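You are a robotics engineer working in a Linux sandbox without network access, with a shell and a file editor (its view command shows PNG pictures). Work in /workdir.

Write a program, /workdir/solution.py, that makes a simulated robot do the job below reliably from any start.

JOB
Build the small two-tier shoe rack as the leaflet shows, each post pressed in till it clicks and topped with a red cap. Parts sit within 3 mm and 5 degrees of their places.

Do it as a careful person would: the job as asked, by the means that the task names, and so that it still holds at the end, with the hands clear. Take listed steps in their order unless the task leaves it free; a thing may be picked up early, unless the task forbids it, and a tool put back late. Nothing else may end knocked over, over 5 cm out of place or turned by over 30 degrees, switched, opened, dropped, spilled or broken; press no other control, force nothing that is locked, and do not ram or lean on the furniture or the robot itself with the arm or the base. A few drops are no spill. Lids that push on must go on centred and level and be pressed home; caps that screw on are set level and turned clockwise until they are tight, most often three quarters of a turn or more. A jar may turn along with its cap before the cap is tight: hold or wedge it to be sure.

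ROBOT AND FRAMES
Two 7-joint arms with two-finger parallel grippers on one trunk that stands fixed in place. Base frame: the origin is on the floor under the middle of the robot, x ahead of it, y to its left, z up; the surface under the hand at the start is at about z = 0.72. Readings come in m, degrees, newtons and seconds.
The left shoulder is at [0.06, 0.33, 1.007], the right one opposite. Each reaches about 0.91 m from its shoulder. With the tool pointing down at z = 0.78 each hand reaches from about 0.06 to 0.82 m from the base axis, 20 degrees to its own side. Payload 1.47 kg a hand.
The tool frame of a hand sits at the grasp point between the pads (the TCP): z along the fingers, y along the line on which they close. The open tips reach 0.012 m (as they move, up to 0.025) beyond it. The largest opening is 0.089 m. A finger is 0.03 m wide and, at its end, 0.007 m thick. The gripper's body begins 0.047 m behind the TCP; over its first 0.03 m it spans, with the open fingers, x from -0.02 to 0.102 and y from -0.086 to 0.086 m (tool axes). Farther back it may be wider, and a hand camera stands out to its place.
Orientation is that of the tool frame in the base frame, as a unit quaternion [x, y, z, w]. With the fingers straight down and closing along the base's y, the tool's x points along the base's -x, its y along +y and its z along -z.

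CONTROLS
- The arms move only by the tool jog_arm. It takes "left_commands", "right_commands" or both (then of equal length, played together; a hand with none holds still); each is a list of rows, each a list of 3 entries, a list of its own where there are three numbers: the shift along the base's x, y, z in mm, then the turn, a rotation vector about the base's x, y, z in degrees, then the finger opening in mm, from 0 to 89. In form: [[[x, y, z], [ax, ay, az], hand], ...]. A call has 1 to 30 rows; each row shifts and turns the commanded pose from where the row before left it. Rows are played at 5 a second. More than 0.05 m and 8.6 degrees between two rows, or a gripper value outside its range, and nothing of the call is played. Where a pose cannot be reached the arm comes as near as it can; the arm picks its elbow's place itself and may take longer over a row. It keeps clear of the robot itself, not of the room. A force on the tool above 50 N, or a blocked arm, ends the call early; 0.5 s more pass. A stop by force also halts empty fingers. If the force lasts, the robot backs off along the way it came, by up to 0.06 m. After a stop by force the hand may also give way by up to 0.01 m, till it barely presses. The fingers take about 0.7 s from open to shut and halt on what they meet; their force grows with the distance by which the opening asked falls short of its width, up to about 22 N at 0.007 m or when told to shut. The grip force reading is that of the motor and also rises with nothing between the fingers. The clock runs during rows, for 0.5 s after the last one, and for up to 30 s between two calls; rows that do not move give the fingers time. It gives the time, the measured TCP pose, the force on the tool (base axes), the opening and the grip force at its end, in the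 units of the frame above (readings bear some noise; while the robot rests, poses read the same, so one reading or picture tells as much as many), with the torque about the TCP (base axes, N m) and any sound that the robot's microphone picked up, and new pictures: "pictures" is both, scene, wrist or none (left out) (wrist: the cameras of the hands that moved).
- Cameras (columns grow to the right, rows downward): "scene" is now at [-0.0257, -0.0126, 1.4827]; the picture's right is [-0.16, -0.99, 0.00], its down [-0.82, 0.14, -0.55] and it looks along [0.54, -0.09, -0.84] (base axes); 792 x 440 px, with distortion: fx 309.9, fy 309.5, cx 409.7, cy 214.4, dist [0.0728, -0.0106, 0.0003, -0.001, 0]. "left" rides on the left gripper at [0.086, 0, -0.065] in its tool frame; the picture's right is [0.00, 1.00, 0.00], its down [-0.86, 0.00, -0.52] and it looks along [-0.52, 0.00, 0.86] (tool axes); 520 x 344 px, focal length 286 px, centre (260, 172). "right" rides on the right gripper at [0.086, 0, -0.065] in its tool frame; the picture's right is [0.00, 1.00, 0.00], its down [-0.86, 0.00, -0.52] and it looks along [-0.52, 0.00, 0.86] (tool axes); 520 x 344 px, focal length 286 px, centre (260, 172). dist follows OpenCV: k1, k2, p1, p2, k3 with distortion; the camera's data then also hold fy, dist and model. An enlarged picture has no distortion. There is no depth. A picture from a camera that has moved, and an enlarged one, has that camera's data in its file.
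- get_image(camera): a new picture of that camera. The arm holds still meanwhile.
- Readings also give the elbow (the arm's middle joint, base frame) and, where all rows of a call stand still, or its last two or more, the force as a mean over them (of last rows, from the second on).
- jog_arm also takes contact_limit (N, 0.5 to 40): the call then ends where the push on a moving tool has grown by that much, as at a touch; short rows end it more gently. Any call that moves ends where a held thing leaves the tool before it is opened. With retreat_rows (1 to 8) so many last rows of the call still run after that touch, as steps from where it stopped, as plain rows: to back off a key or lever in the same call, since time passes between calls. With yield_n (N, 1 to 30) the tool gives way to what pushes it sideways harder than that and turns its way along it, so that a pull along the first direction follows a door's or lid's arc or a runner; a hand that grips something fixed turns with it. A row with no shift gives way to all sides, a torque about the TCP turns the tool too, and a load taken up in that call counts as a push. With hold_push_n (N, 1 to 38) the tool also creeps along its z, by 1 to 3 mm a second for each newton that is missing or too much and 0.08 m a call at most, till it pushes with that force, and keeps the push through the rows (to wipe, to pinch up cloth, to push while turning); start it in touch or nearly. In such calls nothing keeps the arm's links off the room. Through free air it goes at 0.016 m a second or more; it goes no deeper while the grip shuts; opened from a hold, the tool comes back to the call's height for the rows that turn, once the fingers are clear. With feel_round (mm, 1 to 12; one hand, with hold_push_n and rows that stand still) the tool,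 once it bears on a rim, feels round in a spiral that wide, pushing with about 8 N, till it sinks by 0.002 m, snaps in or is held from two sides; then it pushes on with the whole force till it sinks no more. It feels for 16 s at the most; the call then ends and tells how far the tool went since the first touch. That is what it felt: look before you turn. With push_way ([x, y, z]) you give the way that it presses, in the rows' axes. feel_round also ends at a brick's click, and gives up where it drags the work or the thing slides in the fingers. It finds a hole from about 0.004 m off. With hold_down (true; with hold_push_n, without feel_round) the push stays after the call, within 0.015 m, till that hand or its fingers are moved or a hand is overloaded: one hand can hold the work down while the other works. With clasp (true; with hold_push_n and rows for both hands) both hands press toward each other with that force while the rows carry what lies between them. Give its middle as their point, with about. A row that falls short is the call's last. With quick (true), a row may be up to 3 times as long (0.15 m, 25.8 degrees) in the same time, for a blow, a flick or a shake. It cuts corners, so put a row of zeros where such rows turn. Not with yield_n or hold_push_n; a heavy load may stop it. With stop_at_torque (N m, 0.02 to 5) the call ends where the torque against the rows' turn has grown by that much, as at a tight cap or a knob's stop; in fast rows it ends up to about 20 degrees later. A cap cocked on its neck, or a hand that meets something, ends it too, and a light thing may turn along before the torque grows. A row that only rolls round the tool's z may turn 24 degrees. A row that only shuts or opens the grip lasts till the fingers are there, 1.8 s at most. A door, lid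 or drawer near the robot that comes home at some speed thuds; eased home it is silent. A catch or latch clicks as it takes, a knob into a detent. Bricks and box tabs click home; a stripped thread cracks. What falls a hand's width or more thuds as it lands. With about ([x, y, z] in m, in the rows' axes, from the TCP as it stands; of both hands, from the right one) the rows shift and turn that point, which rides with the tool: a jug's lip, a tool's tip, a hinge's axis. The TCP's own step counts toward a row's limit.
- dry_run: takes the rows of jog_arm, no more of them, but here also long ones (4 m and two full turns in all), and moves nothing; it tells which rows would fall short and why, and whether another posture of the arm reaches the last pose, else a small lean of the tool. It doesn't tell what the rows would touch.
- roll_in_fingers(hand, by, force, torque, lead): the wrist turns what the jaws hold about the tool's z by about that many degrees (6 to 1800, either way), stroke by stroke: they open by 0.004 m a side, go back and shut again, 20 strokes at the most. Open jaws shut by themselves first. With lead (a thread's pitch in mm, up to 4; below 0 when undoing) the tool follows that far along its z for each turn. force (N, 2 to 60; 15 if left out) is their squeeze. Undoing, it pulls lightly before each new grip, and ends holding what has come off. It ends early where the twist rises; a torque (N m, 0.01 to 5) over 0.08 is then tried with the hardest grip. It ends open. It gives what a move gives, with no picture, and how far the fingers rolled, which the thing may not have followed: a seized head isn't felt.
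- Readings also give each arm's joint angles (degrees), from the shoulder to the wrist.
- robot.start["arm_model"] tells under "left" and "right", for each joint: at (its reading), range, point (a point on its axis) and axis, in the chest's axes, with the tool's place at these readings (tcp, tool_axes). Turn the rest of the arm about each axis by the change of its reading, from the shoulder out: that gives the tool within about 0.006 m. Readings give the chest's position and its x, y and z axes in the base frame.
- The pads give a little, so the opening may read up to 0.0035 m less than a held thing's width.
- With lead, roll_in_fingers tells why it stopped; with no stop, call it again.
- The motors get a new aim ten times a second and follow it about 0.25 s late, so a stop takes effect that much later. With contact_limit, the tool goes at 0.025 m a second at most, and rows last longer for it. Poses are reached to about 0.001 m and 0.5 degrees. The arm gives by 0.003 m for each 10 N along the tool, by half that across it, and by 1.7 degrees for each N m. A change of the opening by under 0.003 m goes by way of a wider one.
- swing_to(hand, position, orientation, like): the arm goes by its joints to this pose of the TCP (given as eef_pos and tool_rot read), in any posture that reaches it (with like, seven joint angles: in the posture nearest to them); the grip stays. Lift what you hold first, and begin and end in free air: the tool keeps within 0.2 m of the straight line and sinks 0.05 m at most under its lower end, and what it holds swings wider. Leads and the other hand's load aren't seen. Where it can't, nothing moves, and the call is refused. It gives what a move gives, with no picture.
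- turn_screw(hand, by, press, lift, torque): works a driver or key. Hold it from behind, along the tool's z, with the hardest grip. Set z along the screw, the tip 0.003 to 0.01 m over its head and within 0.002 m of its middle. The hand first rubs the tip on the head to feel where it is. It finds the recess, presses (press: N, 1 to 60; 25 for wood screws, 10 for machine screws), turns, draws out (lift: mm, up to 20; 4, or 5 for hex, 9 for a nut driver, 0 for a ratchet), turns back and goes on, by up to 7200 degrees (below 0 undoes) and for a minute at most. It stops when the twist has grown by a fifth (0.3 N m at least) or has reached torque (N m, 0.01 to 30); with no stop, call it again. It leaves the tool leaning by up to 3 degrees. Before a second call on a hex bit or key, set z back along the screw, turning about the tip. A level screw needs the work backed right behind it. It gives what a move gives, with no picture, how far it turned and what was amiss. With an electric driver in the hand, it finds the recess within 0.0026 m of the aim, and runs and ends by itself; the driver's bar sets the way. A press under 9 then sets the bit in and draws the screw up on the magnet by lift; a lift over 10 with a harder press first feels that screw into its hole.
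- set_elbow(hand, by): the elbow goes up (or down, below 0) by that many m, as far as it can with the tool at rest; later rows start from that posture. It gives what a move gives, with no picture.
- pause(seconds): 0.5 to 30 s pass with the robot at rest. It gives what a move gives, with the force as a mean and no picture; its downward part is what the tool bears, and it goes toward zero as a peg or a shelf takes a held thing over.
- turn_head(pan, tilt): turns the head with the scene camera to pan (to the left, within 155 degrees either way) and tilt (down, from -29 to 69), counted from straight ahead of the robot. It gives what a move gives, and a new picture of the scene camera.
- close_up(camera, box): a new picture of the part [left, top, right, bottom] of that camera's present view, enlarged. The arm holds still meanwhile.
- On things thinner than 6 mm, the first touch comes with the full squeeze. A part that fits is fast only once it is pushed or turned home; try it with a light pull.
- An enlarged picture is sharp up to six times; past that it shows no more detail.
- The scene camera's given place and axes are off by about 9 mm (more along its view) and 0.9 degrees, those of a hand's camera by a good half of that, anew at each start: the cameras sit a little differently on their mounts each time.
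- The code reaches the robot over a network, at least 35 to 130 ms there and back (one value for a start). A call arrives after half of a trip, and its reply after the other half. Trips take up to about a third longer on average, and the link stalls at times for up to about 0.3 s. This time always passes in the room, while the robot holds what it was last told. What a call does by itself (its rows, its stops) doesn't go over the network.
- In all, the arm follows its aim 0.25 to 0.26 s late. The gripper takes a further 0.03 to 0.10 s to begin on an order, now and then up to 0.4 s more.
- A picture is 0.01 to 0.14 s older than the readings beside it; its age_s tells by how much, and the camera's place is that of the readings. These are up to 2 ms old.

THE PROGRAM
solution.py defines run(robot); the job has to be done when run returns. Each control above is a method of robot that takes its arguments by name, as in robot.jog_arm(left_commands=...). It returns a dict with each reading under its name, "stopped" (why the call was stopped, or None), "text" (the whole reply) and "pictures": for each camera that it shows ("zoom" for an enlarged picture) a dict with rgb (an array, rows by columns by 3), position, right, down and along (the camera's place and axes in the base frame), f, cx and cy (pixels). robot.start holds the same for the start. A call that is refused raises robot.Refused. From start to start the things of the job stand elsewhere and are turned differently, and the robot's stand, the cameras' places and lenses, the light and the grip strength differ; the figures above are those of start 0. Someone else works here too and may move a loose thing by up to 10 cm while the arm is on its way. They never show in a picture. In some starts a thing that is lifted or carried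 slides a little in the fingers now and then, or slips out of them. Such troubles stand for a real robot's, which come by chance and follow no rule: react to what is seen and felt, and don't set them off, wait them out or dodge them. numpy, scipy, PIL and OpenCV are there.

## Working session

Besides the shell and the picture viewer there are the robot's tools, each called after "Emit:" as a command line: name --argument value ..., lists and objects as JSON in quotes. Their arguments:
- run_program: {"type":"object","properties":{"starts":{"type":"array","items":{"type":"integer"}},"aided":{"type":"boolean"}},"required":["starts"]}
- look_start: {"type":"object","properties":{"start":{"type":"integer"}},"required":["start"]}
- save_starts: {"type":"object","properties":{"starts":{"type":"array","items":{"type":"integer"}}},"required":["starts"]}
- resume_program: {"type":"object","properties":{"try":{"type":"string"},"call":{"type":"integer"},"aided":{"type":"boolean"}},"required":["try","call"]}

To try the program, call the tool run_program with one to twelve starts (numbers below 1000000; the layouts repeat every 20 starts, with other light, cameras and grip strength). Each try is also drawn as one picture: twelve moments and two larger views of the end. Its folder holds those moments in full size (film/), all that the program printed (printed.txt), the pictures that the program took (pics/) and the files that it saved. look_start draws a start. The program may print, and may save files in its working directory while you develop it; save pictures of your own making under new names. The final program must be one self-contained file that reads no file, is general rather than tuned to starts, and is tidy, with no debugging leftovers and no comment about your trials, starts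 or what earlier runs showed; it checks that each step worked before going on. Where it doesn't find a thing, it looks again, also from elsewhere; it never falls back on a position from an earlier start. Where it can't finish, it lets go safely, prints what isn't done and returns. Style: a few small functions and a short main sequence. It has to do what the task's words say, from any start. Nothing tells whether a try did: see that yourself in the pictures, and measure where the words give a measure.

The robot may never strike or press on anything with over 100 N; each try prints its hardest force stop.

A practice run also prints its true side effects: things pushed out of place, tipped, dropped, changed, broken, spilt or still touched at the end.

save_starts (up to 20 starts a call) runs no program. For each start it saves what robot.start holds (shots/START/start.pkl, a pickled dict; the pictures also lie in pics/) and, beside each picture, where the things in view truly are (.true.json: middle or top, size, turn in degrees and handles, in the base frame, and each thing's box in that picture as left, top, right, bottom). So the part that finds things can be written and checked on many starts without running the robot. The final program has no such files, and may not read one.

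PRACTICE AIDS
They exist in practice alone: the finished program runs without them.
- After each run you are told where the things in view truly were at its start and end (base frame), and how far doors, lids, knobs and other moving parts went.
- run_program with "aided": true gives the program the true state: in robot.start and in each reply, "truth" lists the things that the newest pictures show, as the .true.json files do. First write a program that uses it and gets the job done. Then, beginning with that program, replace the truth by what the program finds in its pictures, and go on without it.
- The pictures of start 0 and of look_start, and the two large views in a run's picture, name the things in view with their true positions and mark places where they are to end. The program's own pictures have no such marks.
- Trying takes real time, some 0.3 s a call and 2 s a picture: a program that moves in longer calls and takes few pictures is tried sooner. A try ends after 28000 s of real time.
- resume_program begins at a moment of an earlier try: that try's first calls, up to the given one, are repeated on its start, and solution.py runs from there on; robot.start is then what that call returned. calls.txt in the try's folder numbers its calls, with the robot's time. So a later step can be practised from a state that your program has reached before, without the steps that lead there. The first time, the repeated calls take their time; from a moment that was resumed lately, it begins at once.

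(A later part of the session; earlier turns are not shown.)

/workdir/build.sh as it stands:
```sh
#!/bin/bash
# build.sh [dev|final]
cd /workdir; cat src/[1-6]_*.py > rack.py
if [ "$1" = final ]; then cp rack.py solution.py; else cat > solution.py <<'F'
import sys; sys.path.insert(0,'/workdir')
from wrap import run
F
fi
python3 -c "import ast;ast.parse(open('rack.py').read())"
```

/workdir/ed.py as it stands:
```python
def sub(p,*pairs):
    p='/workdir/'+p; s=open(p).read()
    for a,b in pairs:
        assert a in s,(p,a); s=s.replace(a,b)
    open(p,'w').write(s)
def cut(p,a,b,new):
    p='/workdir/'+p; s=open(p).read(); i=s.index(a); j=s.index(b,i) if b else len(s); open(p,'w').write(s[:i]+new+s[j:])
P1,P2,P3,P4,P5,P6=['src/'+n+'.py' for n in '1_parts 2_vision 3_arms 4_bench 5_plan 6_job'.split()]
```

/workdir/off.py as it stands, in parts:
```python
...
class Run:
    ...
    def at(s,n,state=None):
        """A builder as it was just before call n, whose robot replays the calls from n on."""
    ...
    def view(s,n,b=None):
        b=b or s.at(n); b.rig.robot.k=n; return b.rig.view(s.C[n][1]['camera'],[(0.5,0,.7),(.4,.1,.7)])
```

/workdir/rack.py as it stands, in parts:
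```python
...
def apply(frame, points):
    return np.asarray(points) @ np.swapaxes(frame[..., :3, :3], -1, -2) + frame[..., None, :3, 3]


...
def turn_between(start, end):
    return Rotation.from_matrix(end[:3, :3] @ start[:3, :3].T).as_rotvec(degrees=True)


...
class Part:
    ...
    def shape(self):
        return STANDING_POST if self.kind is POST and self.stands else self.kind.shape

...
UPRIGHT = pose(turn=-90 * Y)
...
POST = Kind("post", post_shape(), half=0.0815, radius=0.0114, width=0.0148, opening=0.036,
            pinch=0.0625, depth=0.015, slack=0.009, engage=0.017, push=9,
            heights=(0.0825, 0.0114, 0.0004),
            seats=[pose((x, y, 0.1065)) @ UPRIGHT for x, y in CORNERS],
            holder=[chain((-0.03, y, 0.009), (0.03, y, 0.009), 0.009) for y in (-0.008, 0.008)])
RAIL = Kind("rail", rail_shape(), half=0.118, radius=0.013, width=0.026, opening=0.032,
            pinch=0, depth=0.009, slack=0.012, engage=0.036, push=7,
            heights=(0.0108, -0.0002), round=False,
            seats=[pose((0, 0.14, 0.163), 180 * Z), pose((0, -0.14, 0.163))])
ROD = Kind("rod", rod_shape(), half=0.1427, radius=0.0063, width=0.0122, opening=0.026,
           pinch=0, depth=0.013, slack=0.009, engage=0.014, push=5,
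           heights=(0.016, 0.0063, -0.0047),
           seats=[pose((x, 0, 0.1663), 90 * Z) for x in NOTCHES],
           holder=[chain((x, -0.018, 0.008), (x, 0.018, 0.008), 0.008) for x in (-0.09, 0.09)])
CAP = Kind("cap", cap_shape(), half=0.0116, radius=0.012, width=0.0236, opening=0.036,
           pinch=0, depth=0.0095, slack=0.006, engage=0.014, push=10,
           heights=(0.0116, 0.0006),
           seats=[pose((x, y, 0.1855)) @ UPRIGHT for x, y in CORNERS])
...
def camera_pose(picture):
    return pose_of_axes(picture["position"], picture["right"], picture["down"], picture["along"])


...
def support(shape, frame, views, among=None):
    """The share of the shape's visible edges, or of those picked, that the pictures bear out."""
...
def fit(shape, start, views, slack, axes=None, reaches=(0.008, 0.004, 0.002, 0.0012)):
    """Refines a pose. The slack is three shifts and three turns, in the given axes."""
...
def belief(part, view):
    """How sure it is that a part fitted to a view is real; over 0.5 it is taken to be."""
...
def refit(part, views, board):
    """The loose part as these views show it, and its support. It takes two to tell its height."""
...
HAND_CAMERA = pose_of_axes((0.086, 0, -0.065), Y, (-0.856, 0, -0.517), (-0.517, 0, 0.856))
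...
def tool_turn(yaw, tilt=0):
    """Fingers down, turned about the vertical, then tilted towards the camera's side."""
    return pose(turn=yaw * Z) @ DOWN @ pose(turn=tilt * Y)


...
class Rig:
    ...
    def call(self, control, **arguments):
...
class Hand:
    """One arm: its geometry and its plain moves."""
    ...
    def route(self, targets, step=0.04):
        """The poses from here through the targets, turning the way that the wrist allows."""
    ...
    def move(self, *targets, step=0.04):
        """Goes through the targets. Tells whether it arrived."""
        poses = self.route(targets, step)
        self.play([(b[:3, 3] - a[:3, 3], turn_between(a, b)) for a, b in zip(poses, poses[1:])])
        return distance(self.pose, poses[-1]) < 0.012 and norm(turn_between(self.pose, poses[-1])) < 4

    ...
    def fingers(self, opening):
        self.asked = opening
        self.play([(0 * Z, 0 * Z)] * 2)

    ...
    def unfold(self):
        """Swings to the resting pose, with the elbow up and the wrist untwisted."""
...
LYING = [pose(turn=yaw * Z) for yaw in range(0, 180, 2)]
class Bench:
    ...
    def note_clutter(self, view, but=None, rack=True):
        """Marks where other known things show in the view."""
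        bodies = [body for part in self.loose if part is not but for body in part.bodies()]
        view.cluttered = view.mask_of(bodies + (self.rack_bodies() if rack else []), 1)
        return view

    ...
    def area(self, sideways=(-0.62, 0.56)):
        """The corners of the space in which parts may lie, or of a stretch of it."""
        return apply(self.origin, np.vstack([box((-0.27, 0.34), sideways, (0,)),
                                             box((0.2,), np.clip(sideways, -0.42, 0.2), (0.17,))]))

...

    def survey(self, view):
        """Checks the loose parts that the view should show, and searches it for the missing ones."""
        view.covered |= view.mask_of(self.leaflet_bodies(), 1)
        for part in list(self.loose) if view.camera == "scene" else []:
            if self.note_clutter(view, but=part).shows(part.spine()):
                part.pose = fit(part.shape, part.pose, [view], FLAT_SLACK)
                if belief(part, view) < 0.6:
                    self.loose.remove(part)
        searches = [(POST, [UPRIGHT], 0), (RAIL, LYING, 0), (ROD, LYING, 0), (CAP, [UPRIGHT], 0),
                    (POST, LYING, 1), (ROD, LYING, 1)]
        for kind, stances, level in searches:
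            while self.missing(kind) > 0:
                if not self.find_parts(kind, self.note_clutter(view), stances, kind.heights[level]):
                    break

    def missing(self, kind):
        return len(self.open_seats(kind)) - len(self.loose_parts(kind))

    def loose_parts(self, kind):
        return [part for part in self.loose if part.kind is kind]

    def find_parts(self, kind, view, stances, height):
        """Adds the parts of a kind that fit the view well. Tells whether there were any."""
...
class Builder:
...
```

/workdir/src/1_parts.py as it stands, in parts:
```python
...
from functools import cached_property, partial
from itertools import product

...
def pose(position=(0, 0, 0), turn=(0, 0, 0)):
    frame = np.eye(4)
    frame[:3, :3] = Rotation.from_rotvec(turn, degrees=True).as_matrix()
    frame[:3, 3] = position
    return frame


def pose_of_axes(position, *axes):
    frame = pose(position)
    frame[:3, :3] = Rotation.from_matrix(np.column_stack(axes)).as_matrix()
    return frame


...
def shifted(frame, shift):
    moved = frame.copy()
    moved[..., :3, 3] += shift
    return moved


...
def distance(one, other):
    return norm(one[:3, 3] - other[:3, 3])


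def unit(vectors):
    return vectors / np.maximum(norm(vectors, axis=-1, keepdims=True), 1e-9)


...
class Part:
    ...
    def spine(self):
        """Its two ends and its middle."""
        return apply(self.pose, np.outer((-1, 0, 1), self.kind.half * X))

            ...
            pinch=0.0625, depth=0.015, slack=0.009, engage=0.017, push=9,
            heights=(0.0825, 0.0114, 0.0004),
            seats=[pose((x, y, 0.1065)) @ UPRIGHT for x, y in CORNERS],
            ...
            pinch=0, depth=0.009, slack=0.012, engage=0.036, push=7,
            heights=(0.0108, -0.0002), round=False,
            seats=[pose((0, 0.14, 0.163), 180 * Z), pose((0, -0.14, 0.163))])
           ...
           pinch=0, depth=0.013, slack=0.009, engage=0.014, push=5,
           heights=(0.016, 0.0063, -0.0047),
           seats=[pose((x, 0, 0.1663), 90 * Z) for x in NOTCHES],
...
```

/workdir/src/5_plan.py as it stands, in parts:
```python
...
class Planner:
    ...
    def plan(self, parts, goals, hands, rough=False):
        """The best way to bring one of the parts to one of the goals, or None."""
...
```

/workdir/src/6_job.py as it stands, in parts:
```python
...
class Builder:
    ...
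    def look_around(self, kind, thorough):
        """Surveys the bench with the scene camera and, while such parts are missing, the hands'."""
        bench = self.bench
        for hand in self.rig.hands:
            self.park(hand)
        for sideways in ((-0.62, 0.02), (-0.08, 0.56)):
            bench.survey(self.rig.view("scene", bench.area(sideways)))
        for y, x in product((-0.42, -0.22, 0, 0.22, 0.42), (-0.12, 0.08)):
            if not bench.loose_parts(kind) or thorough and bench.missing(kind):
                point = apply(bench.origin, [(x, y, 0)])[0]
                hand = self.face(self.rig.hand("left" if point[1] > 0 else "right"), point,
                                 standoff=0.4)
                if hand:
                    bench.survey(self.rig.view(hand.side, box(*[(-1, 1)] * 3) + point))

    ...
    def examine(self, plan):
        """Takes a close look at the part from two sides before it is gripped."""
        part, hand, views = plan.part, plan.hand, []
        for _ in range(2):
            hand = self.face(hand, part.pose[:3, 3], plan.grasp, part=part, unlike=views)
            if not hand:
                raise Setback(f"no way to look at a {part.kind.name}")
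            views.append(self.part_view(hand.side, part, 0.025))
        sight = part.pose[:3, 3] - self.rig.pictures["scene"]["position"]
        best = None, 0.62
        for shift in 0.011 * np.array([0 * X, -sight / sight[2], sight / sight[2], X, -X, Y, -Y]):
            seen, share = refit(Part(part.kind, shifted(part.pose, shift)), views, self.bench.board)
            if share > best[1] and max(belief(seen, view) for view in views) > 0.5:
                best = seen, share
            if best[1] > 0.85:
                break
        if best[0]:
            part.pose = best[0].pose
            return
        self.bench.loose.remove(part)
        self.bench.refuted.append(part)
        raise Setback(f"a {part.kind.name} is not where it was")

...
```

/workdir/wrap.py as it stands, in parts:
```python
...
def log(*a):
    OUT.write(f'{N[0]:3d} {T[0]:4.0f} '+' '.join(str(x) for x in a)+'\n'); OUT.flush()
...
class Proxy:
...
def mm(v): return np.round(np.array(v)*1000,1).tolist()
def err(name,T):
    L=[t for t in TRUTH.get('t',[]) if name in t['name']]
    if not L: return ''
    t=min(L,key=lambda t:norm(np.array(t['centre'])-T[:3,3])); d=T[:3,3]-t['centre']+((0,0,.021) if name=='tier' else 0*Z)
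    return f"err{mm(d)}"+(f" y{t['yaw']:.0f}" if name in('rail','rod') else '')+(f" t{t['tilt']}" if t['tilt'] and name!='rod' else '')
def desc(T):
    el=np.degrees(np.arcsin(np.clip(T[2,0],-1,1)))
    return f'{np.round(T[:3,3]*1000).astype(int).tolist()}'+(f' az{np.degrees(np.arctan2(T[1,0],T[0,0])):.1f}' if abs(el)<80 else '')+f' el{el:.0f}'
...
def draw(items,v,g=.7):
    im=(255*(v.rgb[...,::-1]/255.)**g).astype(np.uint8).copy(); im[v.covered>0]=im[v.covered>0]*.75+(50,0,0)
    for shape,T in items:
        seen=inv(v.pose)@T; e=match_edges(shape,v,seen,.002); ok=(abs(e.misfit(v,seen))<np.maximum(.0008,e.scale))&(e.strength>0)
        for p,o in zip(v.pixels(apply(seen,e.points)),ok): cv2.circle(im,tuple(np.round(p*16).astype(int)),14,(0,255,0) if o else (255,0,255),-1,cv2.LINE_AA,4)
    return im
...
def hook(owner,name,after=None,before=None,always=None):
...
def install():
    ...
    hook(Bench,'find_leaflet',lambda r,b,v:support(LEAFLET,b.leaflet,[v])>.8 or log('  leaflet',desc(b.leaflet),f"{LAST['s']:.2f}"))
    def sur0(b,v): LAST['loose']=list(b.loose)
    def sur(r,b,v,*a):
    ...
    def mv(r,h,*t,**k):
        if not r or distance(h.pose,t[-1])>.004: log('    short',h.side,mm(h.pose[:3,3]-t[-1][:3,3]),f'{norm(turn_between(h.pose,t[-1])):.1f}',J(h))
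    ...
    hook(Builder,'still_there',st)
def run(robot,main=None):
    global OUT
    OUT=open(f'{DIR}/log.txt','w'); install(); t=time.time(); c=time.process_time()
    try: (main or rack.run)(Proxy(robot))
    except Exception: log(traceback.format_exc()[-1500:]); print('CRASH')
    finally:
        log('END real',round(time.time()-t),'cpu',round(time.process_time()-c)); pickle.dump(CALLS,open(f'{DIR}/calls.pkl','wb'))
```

View /workdir/m.jpg

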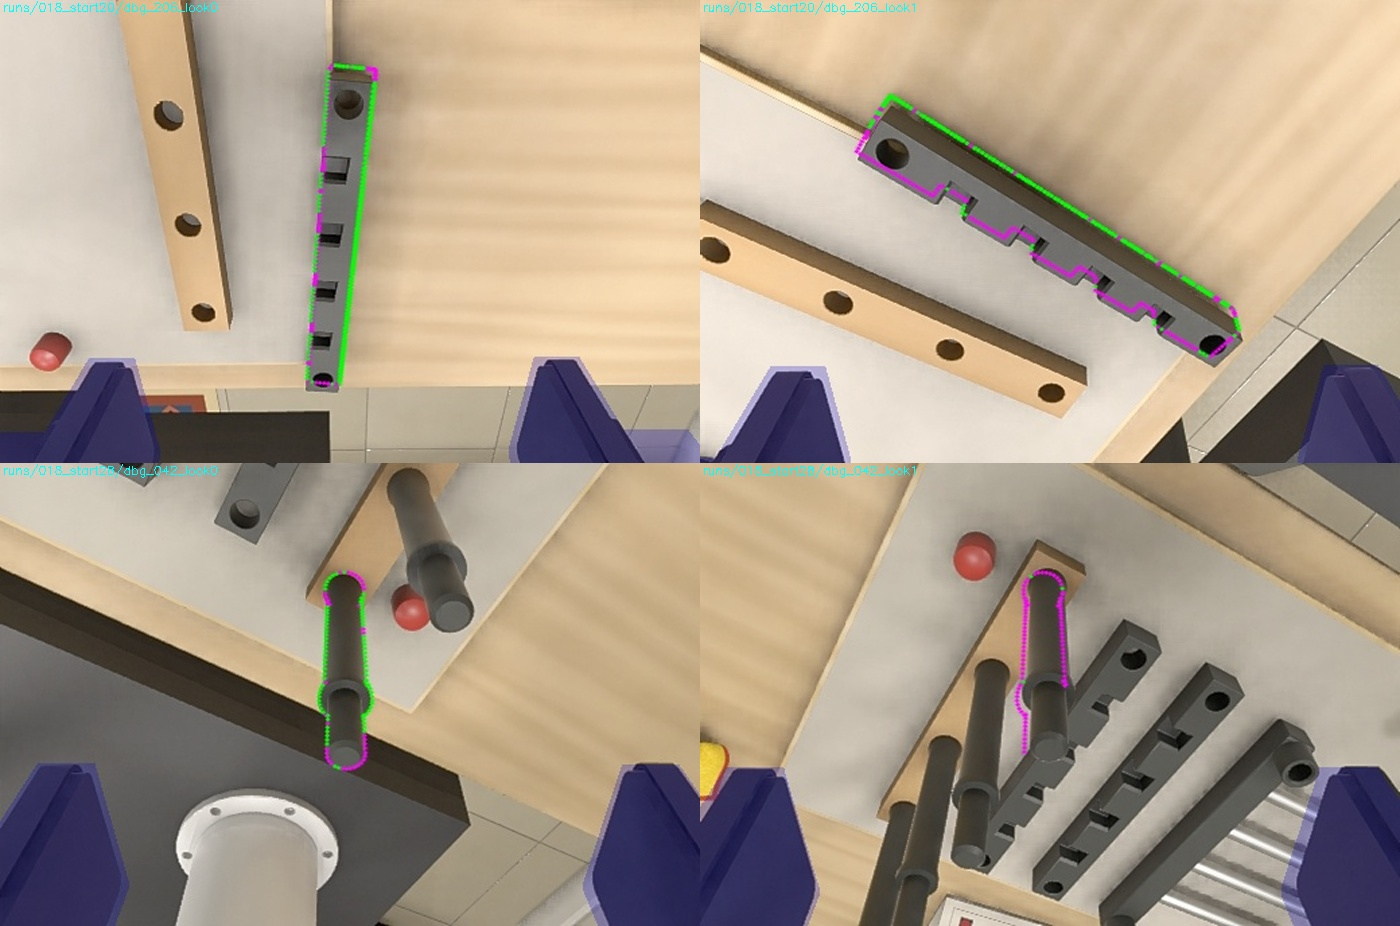

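```bash
cd /workdir; cat > t12.py <<'F'
from off import *
def look(name,n1,n2,kind,pos):
    R=Run(name); b=R.at(n1); B=b.bench; p=min(B.loose_parts(kind),key=lambda p:norm(p.pose[:2,3]-pos))
    V=[B.note_clutter(R.view(n),but=p) for n in (n1,n2)]; print(desc(p.pose),err(kind.name,p.pose))
    return b,p,V
if __name__=='__main__':
  for a in (('018_start20',204,206,RAIL,(.385,-.47)),('018_start28',40,42,POST,(.29,-.275))):
    b,p,V=look(*a); sight=p.pose[:3,3]-b.rig.pictures['scene']['position']
    for shift in 0.011*np.array([0*X,-sight/sight[2],sight/sight[2],X,-X,Y,-Y]):
        s,share=refit(Part(p.kind,shifted(p.pose,shift)),V,b.bench.board); print(desc(s.pose),err(p.kind.name,s.pose),round(share,2),[round(belief(s,v),2) for v in V],[round(support(s.shape,s.pose,[v]),2) for v in V])
F
ls runs/018_start20/v | grep '^20'; ls runs/018_start28/v | grep '^0[34]'; python3 t12.py
```

```text
201_zoom.jpg
202_zoom.jpg
204_zoom.jpg
206_zoom.jpg
031_zoom.jpg
035_zoom.jpg
036_zoom.jpg
037_zoom.jpg
038_zoom.jpg
040_zoom.jpg
042_zoom.jpg
045_zoom.jpg
046_zoom.jpg
047_zoom.jpg
049_zoom.jpg
[378, -469, 742] az-4.9 el-0 err[-3.7, -0.4, -0.4] y85
[382, -470, 738] az-5.1 el-1 err[0.4, -1.4, -4.4] y85 0.54 [0.74, 0.32] [0.78, 0.32]
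[385, -471, 735] az-4.9 el0 err[3.1, -1.8, -7.2] y85 0.66 [0.66, 0.55] [0.72, 0.61]
[375, -468, 764] az175.1 el-2 err[-7.3, 0.6, 22.2] y85 0.36 [0.46, 0] [0.68, 0.05]
[384, -471, 735] az-4.9 el0 err[2.2, -1.8, -7.0] y85 0.63 [0.58, 0.45] [0.69, 0.57]
[366, -469, 735] az-4.9 el1 err[-15.8, -0.2, -7.1] y85 0.59 [0.59, 0.3] [0.7, 0.5]
[378, -460, 744] az175.4 el-4 err[-3.7, 9.3, 2.0] y85 0.09 [0.12, 0] [0.15, 0.04]
[382, -477, 749] az-6.4 el4 err[-0.4, -7.8, 7.3] y85 0.37 [0.1, 0.54] [0.1, 0.59]
[292, -275, 813] el90 err[1.9, 0.2, -0.0]
[288, -274, 813] el90 err[-1.5, 0.8, -0.0] 0.47 [0.11, 0.99] [0.11, 0.99]
[293, -273, 804] el89 err[2.5, 2.4, -9.2] 0.45 [0.33, 0.61] [0.33, 0.61]
[287, -275, 817] el90 err[-3.3, -0.3, 4.5] 0.47 [0.09, 0.98] [0.12, 0.98]
[299, -269, 811] el90 err[8.8, 5.9, -2.2] 0.39 [0.26, 0.42] [0.37, 0.42]
[288, -274, 813] el90 err[-1.6, 0.7, -0.0] 0.47 [0.11, 0.99] [0.11, 0.99]
[289, -274, 811] el90 err[-0.6, 1.3, -2.0] 0.47 [0.11, 0.98] [0.11, 0.98]
[291, -275, 813] el90 err[0.5, 0.3, -0.0] 0.47 [0.41, 0.14] [0.71, 0.14]
```

```bash
cd /workdir; cat > t13.py <<'F'
import pickle,glob,numpy as np
from rack import *
np.set_printoptions(legacy="1.25",suppress=True)
allr=[]
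for name in ('018_start20','018_start28','018_start25'):
    C=pickle.load(open(f'runs/{name}/calls.pkl','rb'))
    for n,c in enumerate(C):
        if c[0]=='close_up' and c[1]['camera']!='scene':
            s=c[1]['camera']; k=max(i for i in range(n) if s+'_eef_pos' in C[i][2]); r=C[k][2]
            T=pose(r[s+'_eef_pos'],Rotation.from_quat(r[s+'_tool_rot']).as_rotvec(degrees=True)); z=c[2]['pictures']['zoom']
            D=inv(T@HAND_CAMERA)@camera_pose(z); e=(norm(D[:3,3])*1000,norm(turn_between(pose(),D))); allr.append((*e,name,n,n-k,z.get('age_s'),r[s+'_contact_force']))
            if (name,n) in(('018_start20',204),('018_start20',206),('018_start28',40),('018_start28',42)): print(allr[-1],C[k][1].get(s+'_commands')[-1],len(C[k][1].get(s+'_commands')),r[s+'_joint angles'])
A=np.array([a[:2] for a in allr]); print(np.percentile(A,[10,50,90,99,100],axis=0).round(2)); print(sorted(allr)[-5:]); print(C[n][2].keys() if 0 else z.keys())
F
python3 t13.py; grep -h ' cal ' runs/018*/log.txt
```

```text
(0.7896783543347988, 0.254967167470005, '018_start20', 204, 1, 0.04, [0.6, 0.4, -0.3]) [[2.744809744206822, -24.14664690185031, -4.803500063013444], [-0.022485529997530083, 0.014990353331687377, -7.49517666584367], 89.0] 24 [-18.5, -7.3, -0.3, 124.4, -0.1, 63.1, -18.5]
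(0.5863794051274736, 0.25022112458311113, '018_start20', 206, 1, 0.026, [0.0, -0.4, 1.4]) [[-5.42246350496961, -9.831267610213468, -0.06050018904035781], [-0.014991936342284826, -0.025966795448670144, -7.457017977968479], 89.0] 8 [-27.0, -8.8, -3.8, 125.9, -0.5, 62.7, 29.2]
(0.9579924434023296, 0.07756194183851113, '018_start28', 40, 1, 0.102, [0.4, -0.1, 0.6]) [[4.626777726592424, -39.099529653152665, -2.0644118348018825], [-0.008810587426801127, -0.007812800259311392, -1.3565874461478975], 89.0] 22 [36.4, 44.3, 49.8, 59.7, -32.3, 88.1, 107.8]
(1.3640797170101089, 0.11318175177664033, '018_start28', 42, 1, 0.091, [-0.4, -0.3, 0.5]) [[-4.751689714697388, -2.7315085462283895, 0.07931758537438327], [-0.008152439005548446, 0.019976941963443632, -7.205170874583263], 89.0] 25 [51.0, 56.6, 66.7, 44.6, -51.0, 99.0, -58.4]
[[0.45 0.06]
 [0.81 0.14]
 [1.27 0.24]
 [2.22 0.34]
 [2.74 0.43]]
[(1.8526538538262054, 0.3539785826428333, '018_start20', 271, 2, 0.033, [0.7, 1.3, 0.2]), (2.1277983702723406, 0.15790669983031774, '018_start25', 179, 1, 0.113, [0.4, -0.2, -0.1]), (2.438658768007854, 0.2697964051444325, '018_start20', 487, 1, 0.043, [0.4, -0.8, -0.2]), (2.6695316179786834, 0.11109023306470196, '018_start28', 85, 1, 0.088, [0.6, -0.2, 0.6]), (2.737599077048204, 0.13318946455178807, '018_start25', 251, 1, 0.107, [0.3, -0.3, 1.2])]
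dict_keys(['position', 'right', 'down', 'along', 'f', 'cx', 'cy', 'age_s'])
 34   65   cal 0.92 [470.6, -30.4, 730.8] [471, -30, 731] az0.2 el0 err[0.6, -0.4, -0.2] {'l': [1.6, -2.6, 0.9], 'r': [-0.1, 0.8, -7.7], 's': [4.2, -7.1, 1.6]}
 34   70   cal 0.92 [519.8, 20.6, 731.2] [520, 21, 731] az0.2 el-0 err[-0.2, 0.6, 0.2] {'l': [0.4, -2.2, -11.2], 'r': [2.3, 0.2, 2.7], 's': [4.5, -1.2, 6.3]}
 34   67   cal 0.94 [420.3, 70.6, 730.5] [420, 71, 730] az0.3 el0 err[0.3, 0.6, -0.5] {'l': [-2.5, 2.3, 4.1], 'r': [-2.6, 1.7, 9.9], 's': [5.5, -8.6, -1.8]}
```

```bash
cd /workdir; cat > solution.py <<'F'
import sys,os; sys.path.insert(0,'/workdir')
from rack import *
def run(robot):
    print(os.getcwd())
    b=Builder(robot)
    for hand in b.rig.hands:
        here=hand.pose
        hand.move(shifted(here,(min(0.4-here[0,3],0),0,max(1.07-here[2,3],0)))); hand.unfold()
    h=b.rig.hand('left')
    for T,extra in ((shifted(tool_turn(180),(0.4,-0.2,1.0)),0),(shifted(tool_turn(20),(0.42,0.1,1.0)),0),(shifted(tool_turn(180),(0.4,-0.2,1.0)),0),(shifted(tool_turn(300,15),(0.42,0.2,1.0)),0)):
        h.move(T); P=[]; 
        for k in range(4):
            r=robot.close_up(camera='left',box=[195,130,325,216]); z=r['pictures']['zoom']; P.append((camera_pose(z),z['rgb'].mean(2).astype(np.float32),z['age_s'],r.get('time')))
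            if k: robot.pause(seconds=0.5)
        for c,im,age,t in P[:-1]:
            D=inv(P[-1][0])@c; sh=cv2.phaseCorrelate(P[-1][1],im,cv2.createHanningWindow(im.shape[::-1],cv2.CV_32F))[0]
            pt=np.array([0,0,.3]); q=apply(inv(D),[pt])[0]
            print(t,age,np.round(D[:3,3]*1000,1),np.round(turn_between(pose(),D),2),'seen mm',np.round(np.array(sh)*300/z['f'],2),'said',np.round(q[:2]/q[2]*300,2))
        print()
F
```

```text
(no output)
```

Emit:
run_program --starts '[8]'

```text
start 8: the program ran to its end; ended at 44 s after 36 calls; force stops 0; side effects: none; picture: runs/020_start8/film.png
truly, at the start (base frame, m): notched rail middle [0.41, -0.14, 0.742], turned -90.0 degrees; notched rail middle [0.41, -0.205, 0.742], turned 90.0 degrees; steel rod middle [0.39, 0.286, 0.747], turned 0.0 degrees; steel rod middle [0.39, 0.336, 0.747], turned 0.0 degrees; steel rod middle [0.39, 0.386, 0.747], turned 0.0 degrees; steel rod middle [0.39, 0.436, 0.747], turned 0.0 degrees; red end cap middle [0.227, 0.155, 0.742], turned -1.0 degrees; red end cap middle [0.252, 0.061, 0.742], turned 152.0 degrees; red end cap middle [0.251, 0.006, 0.742], turned -5.0 degrees; red end cap middle [0.298, -0.319, 0.742], turned 162.0 degrees; round post middle [0.29, -0.275, 0.813], turned -90.0 degrees; round post middle [0.36, -0.275, 0.813], turned -90.0 degrees; round post middle [0.43, -0.275, 0.813], turned -90.0 degrees; round post middle [0.5, -0.275, 0.813], turned -90.0 degrees; leaflet middle [0.683, 0.02, 0.853], turned -86.0 degrees; lower tier middle [0.42, 0.07, 0.752], turned -90.0 degrees
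truly, at the end (base frame, m): notched rail middle [0.41, -0.14, 0.742], turned -90.0 degrees; notched rail middle [0.41, -0.205, 0.742], turned 90.0 degrees; steel rod middle [0.39, 0.286, 0.747], turned 0.0 degrees; steel rod middle [0.39, 0.336, 0.747], turned 0.0 degrees; steel rod middle [0.39, 0.386, 0.747], turned 0.0 degrees; steel rod middle [0.39, 0.436, 0.747], turned 0.0 degrees; red end cap middle [0.227, 0.155, 0.742], turned -1.0 degrees; red end cap middle [0.252, 0.061, 0.742], turned 152.0 degrees; red end cap middle [0.251, 0.006, 0.742], turned -5.0 degrees; red end cap middle [0.298, -0.319, 0.742], turned 162.0 degrees; round post middle [0.29, -0.275, 0.813], turned -90.0 degrees; round post middle [0.36, -0.275, 0.813], turned -90.0 degrees; round post middle [0.43, -0.275, 0.813], turned -90.0 degrees; round post middle [0.5, -0.275, 0.813], turned -90.0 degrees; lower tier middle [0.42, 0.07, 0.752], turned -90.0 degrees; shoe rack work board middle [0.39, 0.07, 0.734], turned -90.0 degrees
/workdir/runs/020_start8
None 0.046 [ 0.6 -1.   0.9] [-0.16 -0.16  0.02] seen mm [ 0.5  -0.14] said [0.25 0.2 ]
None 0.033 [ 0.4 -0.5 -0.4] [-0.01 -0.03  0.  ] seen mm [0.26 0.18] said [-0.25  0.38]
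None 0.029 [ 0.   0.1 -0.1] [ 0. -0.  0.] seen mm [ 0.   -0.03] said [ 0.01 -0.04]

None 0.039 [ 0.4 -0.1  0. ] [-0.01 -0.08  0.08] seen mm [0.25 0.02] said [0.09 0.05]
None 0.049 [ 0.3 -0.1 -0.1] [-0.02 -0.05  0.05] seen mm [ 0.11 -0.02] said [ 0.01 -0.01]
None 0.021 [-0.  0.  0.] [ 0.  0. -0.] seen mm [-0.02  0.01] said [-0.01  0.02]

None 0.052 [0.3 0.1 0.1] [-0.02  0.02 -0.11] seen mm [-0.29 -0.18] said [-0.41 -0.19]
None 0.052 [ 0.1 -0.1  0.3] [-0.03 -0.   -0.08] seen mm [-0.16 -0.15] said [-0.08 -0.07]
None 0.048 [ 0.   0.1 -0.1] [ 0. -0.  0.] seen mm [-0.   -0.01] said [ 0.01 -0.03]

None 0.05 [ 0.  -0.5 -0. ] [-0.06  0.02 -0.12] seen mm [-0.08 -0.01] said [-0.14  0.16]
None 0.037 [ 0.1 -0.2  0. ] [-0.03  0.02 -0.08] seen mm [-0.14  0.03] said [-0.22  0.01]
None 0.053 [-0.  0.  0.] [ 0.   -0.01 -0.  ] seen mm [-0.    0.03] said [0.03 0.01]
```

```bash
cd /workdir; cat > t14.py <<'F'
from t12 import *
b,p,V=look('018_start20',204,206,RAIL,(.385,-.47))
t=[t for t in TRUTH['t'] if 'rail' in t['name'] and t['centre'][1]<-.4][0]; print(t)
T=pose(t['centre'],(t['yaw']-90)*Z)
for v in V:
    F=fit(RAIL.shape,T,[v],(.01,.01,.0002,.1,.1,2)); print(err('rail',F),desc(F),support(RAIL.shape,F,[v]))
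F=fit(RAIL.shape,T,V,(.01,.01,.01,1.5,1.5,4)); print(err('rail',F),desc(F),support(RAIL.shape,F,V),turn_between(T,F))
cv2.imwrite('m.jpg',cv2.resize(np.hstack([draw([(RAIL.shape,T)],v,1) for v in V]),None,fx=1.6,fy=1.6))
F
python3 t14.py
```

```text
[378, -469, 742] az-4.9 el-0 err[-3.7, -0.4, -0.4] y85
{'name': 'notched rail', 'centre': [0.382, -0.469, 0.742], 'size': [0.027, 0.237, 0.022], 'yaw': 85.0, 'tilt': 0, 'foot_top_z': [0.731, 0.753]}
err[4.8, -0.7, -0.0] y85 [387, -470, 742] az-4.9 el-0 0.766647
err[0.8, -3.0, -0.0] y85 [383, -472, 742] az-6.2 el0 0.42457142
err[0.9, -0.8, -4.6] y85 [383, -470, 737] az-5.2 el-2 0.5790485 [-0.63224372  2.17545922 -0.1591237 ]
```

View /workdir/m.jpg

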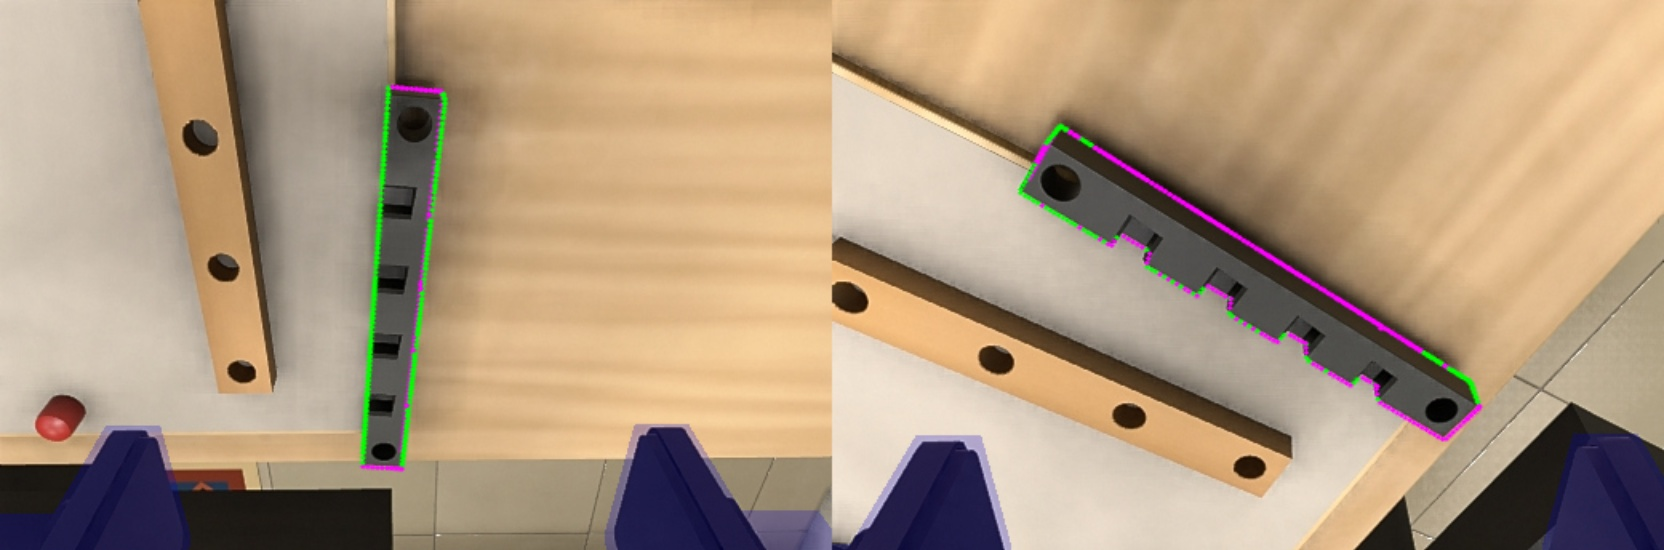

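```bash
cd /workdir; python3 - <<'F'
from ed import *
s=open(P2).read()
s+='''

def look_alikes(part, eye):
    """Poses that look much like the part's from this eye but lie aside, lower, higher or aslant."""
    upward = (eye - part.pose[:3, 3]) / (eye[2] - part.pose[2, 3])
    shifts = [0 * X, -upward, upward, X, -X, Y, -Y, 2.2 * upward]
    poses = [shifted(part.pose, 0.011 * shift) for shift in shifts]
    if part.kind is CAP or part.stands:
        return poses
    for first, second in sorted(permutations((-0.011, 0, 0.012, 0.026, 0.045), 2), key=norm):
        tail, head = part.spine()[::2] + np.outer((first, second), upward)
        along = unit(head - tail)
        across = unit(np.cross(Z, along))
        poses.append(pose_of_axes((tail + head) / 2, along, across, np.cross(along, across)))
    return poses


def pin_down(part, views, eye, board):
    """The part as two close views show it, or None. Each view may be off by a few millimetres."""
    best, most = None, 0.4
    for start in look_alikes(part, eye):
        seen, share = refit(Part(part.kind, start), views, board)
        if share > most:
            singles = [Part(part.kind, fit(seen.shape, seen.pose, [view], (0.002,) * 3 + (0.1,) * 3,
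                                           reaches=(0.005, 0.002, 0.0012))) for view in views]
            apart = np.mean([support(one.shape, one.pose, [view]) for one, view in zip(singles, views)])
            if (share > 0.62 or apart > 0.8) and max(map(belief, singles, views)) > 0.5:
                best, most = seen, share
        if most > 0.8:
            break
    return best
'''
open(P2,'w').write(s)
sub(P1,("import product","import permutations, product"))
cut(P6,'''        sight = part.pose[:3, 3] - self.rig.pictures''','''        self.bench.loose.remove(part)
        self.bench.refuted''','''        seen = pin_down(part, views, self.rig.pictures["scene"]["position"], self.bench.board)
        if seen:
            part.pose = seen.pose
            return
''')
cut(P4,'''        searches = [(POST''','''    def missing(''','''        searches = [(kind, stances, kind.heights[0]) for kind, stances
                    in ((POST, [UPRIGHT]), (RAIL, LYING), (ROD, LYING), (CAP, [UPRIGHT]))]
        searches += [(wanted, LYING, height) for height in wanted.heights[1:]]
        for kind, stances, height in searches:
            while self.missing(kind) > 0:
                if not self.find_parts(kind, self.note_clutter(view), stances, height):
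                    break

''')
sub(P4,("def survey(self, view):","def survey(self, view, wanted):"),
('''and searches it for the missing ones."""''','''and searches it for the missing ones.

        Parts of the wanted kind are also sought where they may have fallen.
        """'''))
sub(P6,('bench.area(sideways)))','bench.area(sideways)), kind)'),("(-1, 1)] * 3) + point))","(-1, 1)] * 3) + point), kind)"))
sub(P1,("heights=(0.0825, 0.0114, 0.0004)","heights=(0.0825, 0.0114, 0.0004, 0.025)"),("heights=(0.0108, -0.0002)","heights=(0.0108, -0.0002, 0.026)"),("heights=(0.016, 0.0063, -0.0047)","heights=(0.016, 0.0063, -0.0047, 0.028)"))
s=open('wrap.py').read()
s=s.replace("def sur0(b,v):","def sur0(b,v,*a):")
s=s.replace('''def run(robot,main=None):''','''DROPS={}
def drops(plan):
    """plan: {kind name: [(nth pick, phase), ...]}; opens the fingers for a moment to stand in for a slip."""
    count={}; due=[None]; mv=Hand.move
    def before(b,p):
        k=p.part.kind.name; count[k]=count.get(k,0)+1; due[0]=dict(plan.get(k,[])).get(count[k]); LAST['moves']=0
    hook(Builder,'pick',None,before)
    def move(h,*t,step=0.04):
        b=B[0]
        if not(b and b.load and due[0] is not None): return mv(h,*t,step=step)
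        LAST['moves']+=1; n,share=due[0]
        if LAST['moves']!=n: return mv(h,*t,step=step)
        due[0]=None; poses=h.route(t,step); k=max(1,int(share*(len(poses)-1)))
        rows=[[(1000*(q[:3,3]-p[:3,3])).tolist(),turn_between(p,q).tolist(),0 if i<k-1 else 1000*b.load.part.kind.width+6] for i,(p,q) in enumerate(zip(poses[:k+1],poses[1:k+1]))]
        rows+=[[[0,0,0],[0,0,0],rows[-1][2]]]*2+[[[0,0,0],[0,0,0],0]]*3
        for i in range(0,len(rows),30): h.rig.call('jog_arm',**{h.side+'_commands':rows[i:i+30]})
        h.fingers(0); log('DROP',b.load.part.kind.name,n,share,mm(h.pose[:3,3]-b.bench.rack[:3,3])); LAST['dropped']=b.load.part.kind.name; return False
    Hand.move=move
    def sur(r,b,v,kind):
        if LAST.get('dropped') and v.camera=='scene':
            L=[t for t in TRUTH.get('t',[]) if kind.name in t['name'] and min(distance(pose(t['centre']),b.rack@s) for s in kind.seats)>.01 and (t['tilt']>(12 if kind is ROD else 1) or abs(t['centre'][2]-b.board-kind.heights[0])>.002 or kind is not POST and min([distance(pose(t['centre']),p.pose) for p in b.loose]+[1])>.01)]
            if L: log('  true',*[f"{mm(np.array(t['centre'])-b.rack[:3,3])}y{t['yaw']:.0f}t{t['tilt']}" for t in L]); LAST['dropped']=None
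    hook(Bench,'survey',sur)
def run(robot,main=None):''')
s=s.replace("install(); t=time.time()","install(); DROPS and drops(DROPS); t=time.time()")
open('wrap.py','w').write(s)
F
./build.sh dev; cat > t14.py <<'F'
from t12 import *
for a in (('018_start20',204,206,RAIL,(.385,-.47)),('018_start28',40,42,POST,(.29,-.275))):
    b,p,V=look(*a); t=time.time(); s=pin_down(p,V,b.rig.pictures['scene']['position'],b.bench.board); print(s and (desc(s.pose),err(p.kind.name,s.pose)),time.time()-t)
F
python3 t14.py
```

```text
[378, -469, 742] az-4.9 el-0 err[-3.7, -0.4, -0.4] y85
('[385, -471, 735] az-4.9 el0', 'err[3.1, -1.8, -7.2] y85') 1.3673737049102783
[292, -275, 813] el90 err[1.9, 0.2, -0.0]
('[288, -274, 813] el90', 'err[-1.5, 0.8, -0.0]') 0.1661815643310547
```

```bash
cd /workdir; cat > harness.py <<'F'
import sys,os; sys.path.insert(0,'/workdir')
import wrap,numpy as np
from wrap import run
s=int(os.getcwd().split('start')[-1]); rng=np.random.default_rng(s)
PH=[(1,1.0),(2,.3),(2,.6),(2,1.0),(3,.15),(3,.3)]
for k,n in (('post',4),('rail',2),('rod',4),('cap',4)):
    wrap.DROPS[k]=[(int(rng.integers(n))+1,PH[rng.integers(len(PH))])]
F
cp harness.py solution.py
```

```text
(no output)
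```

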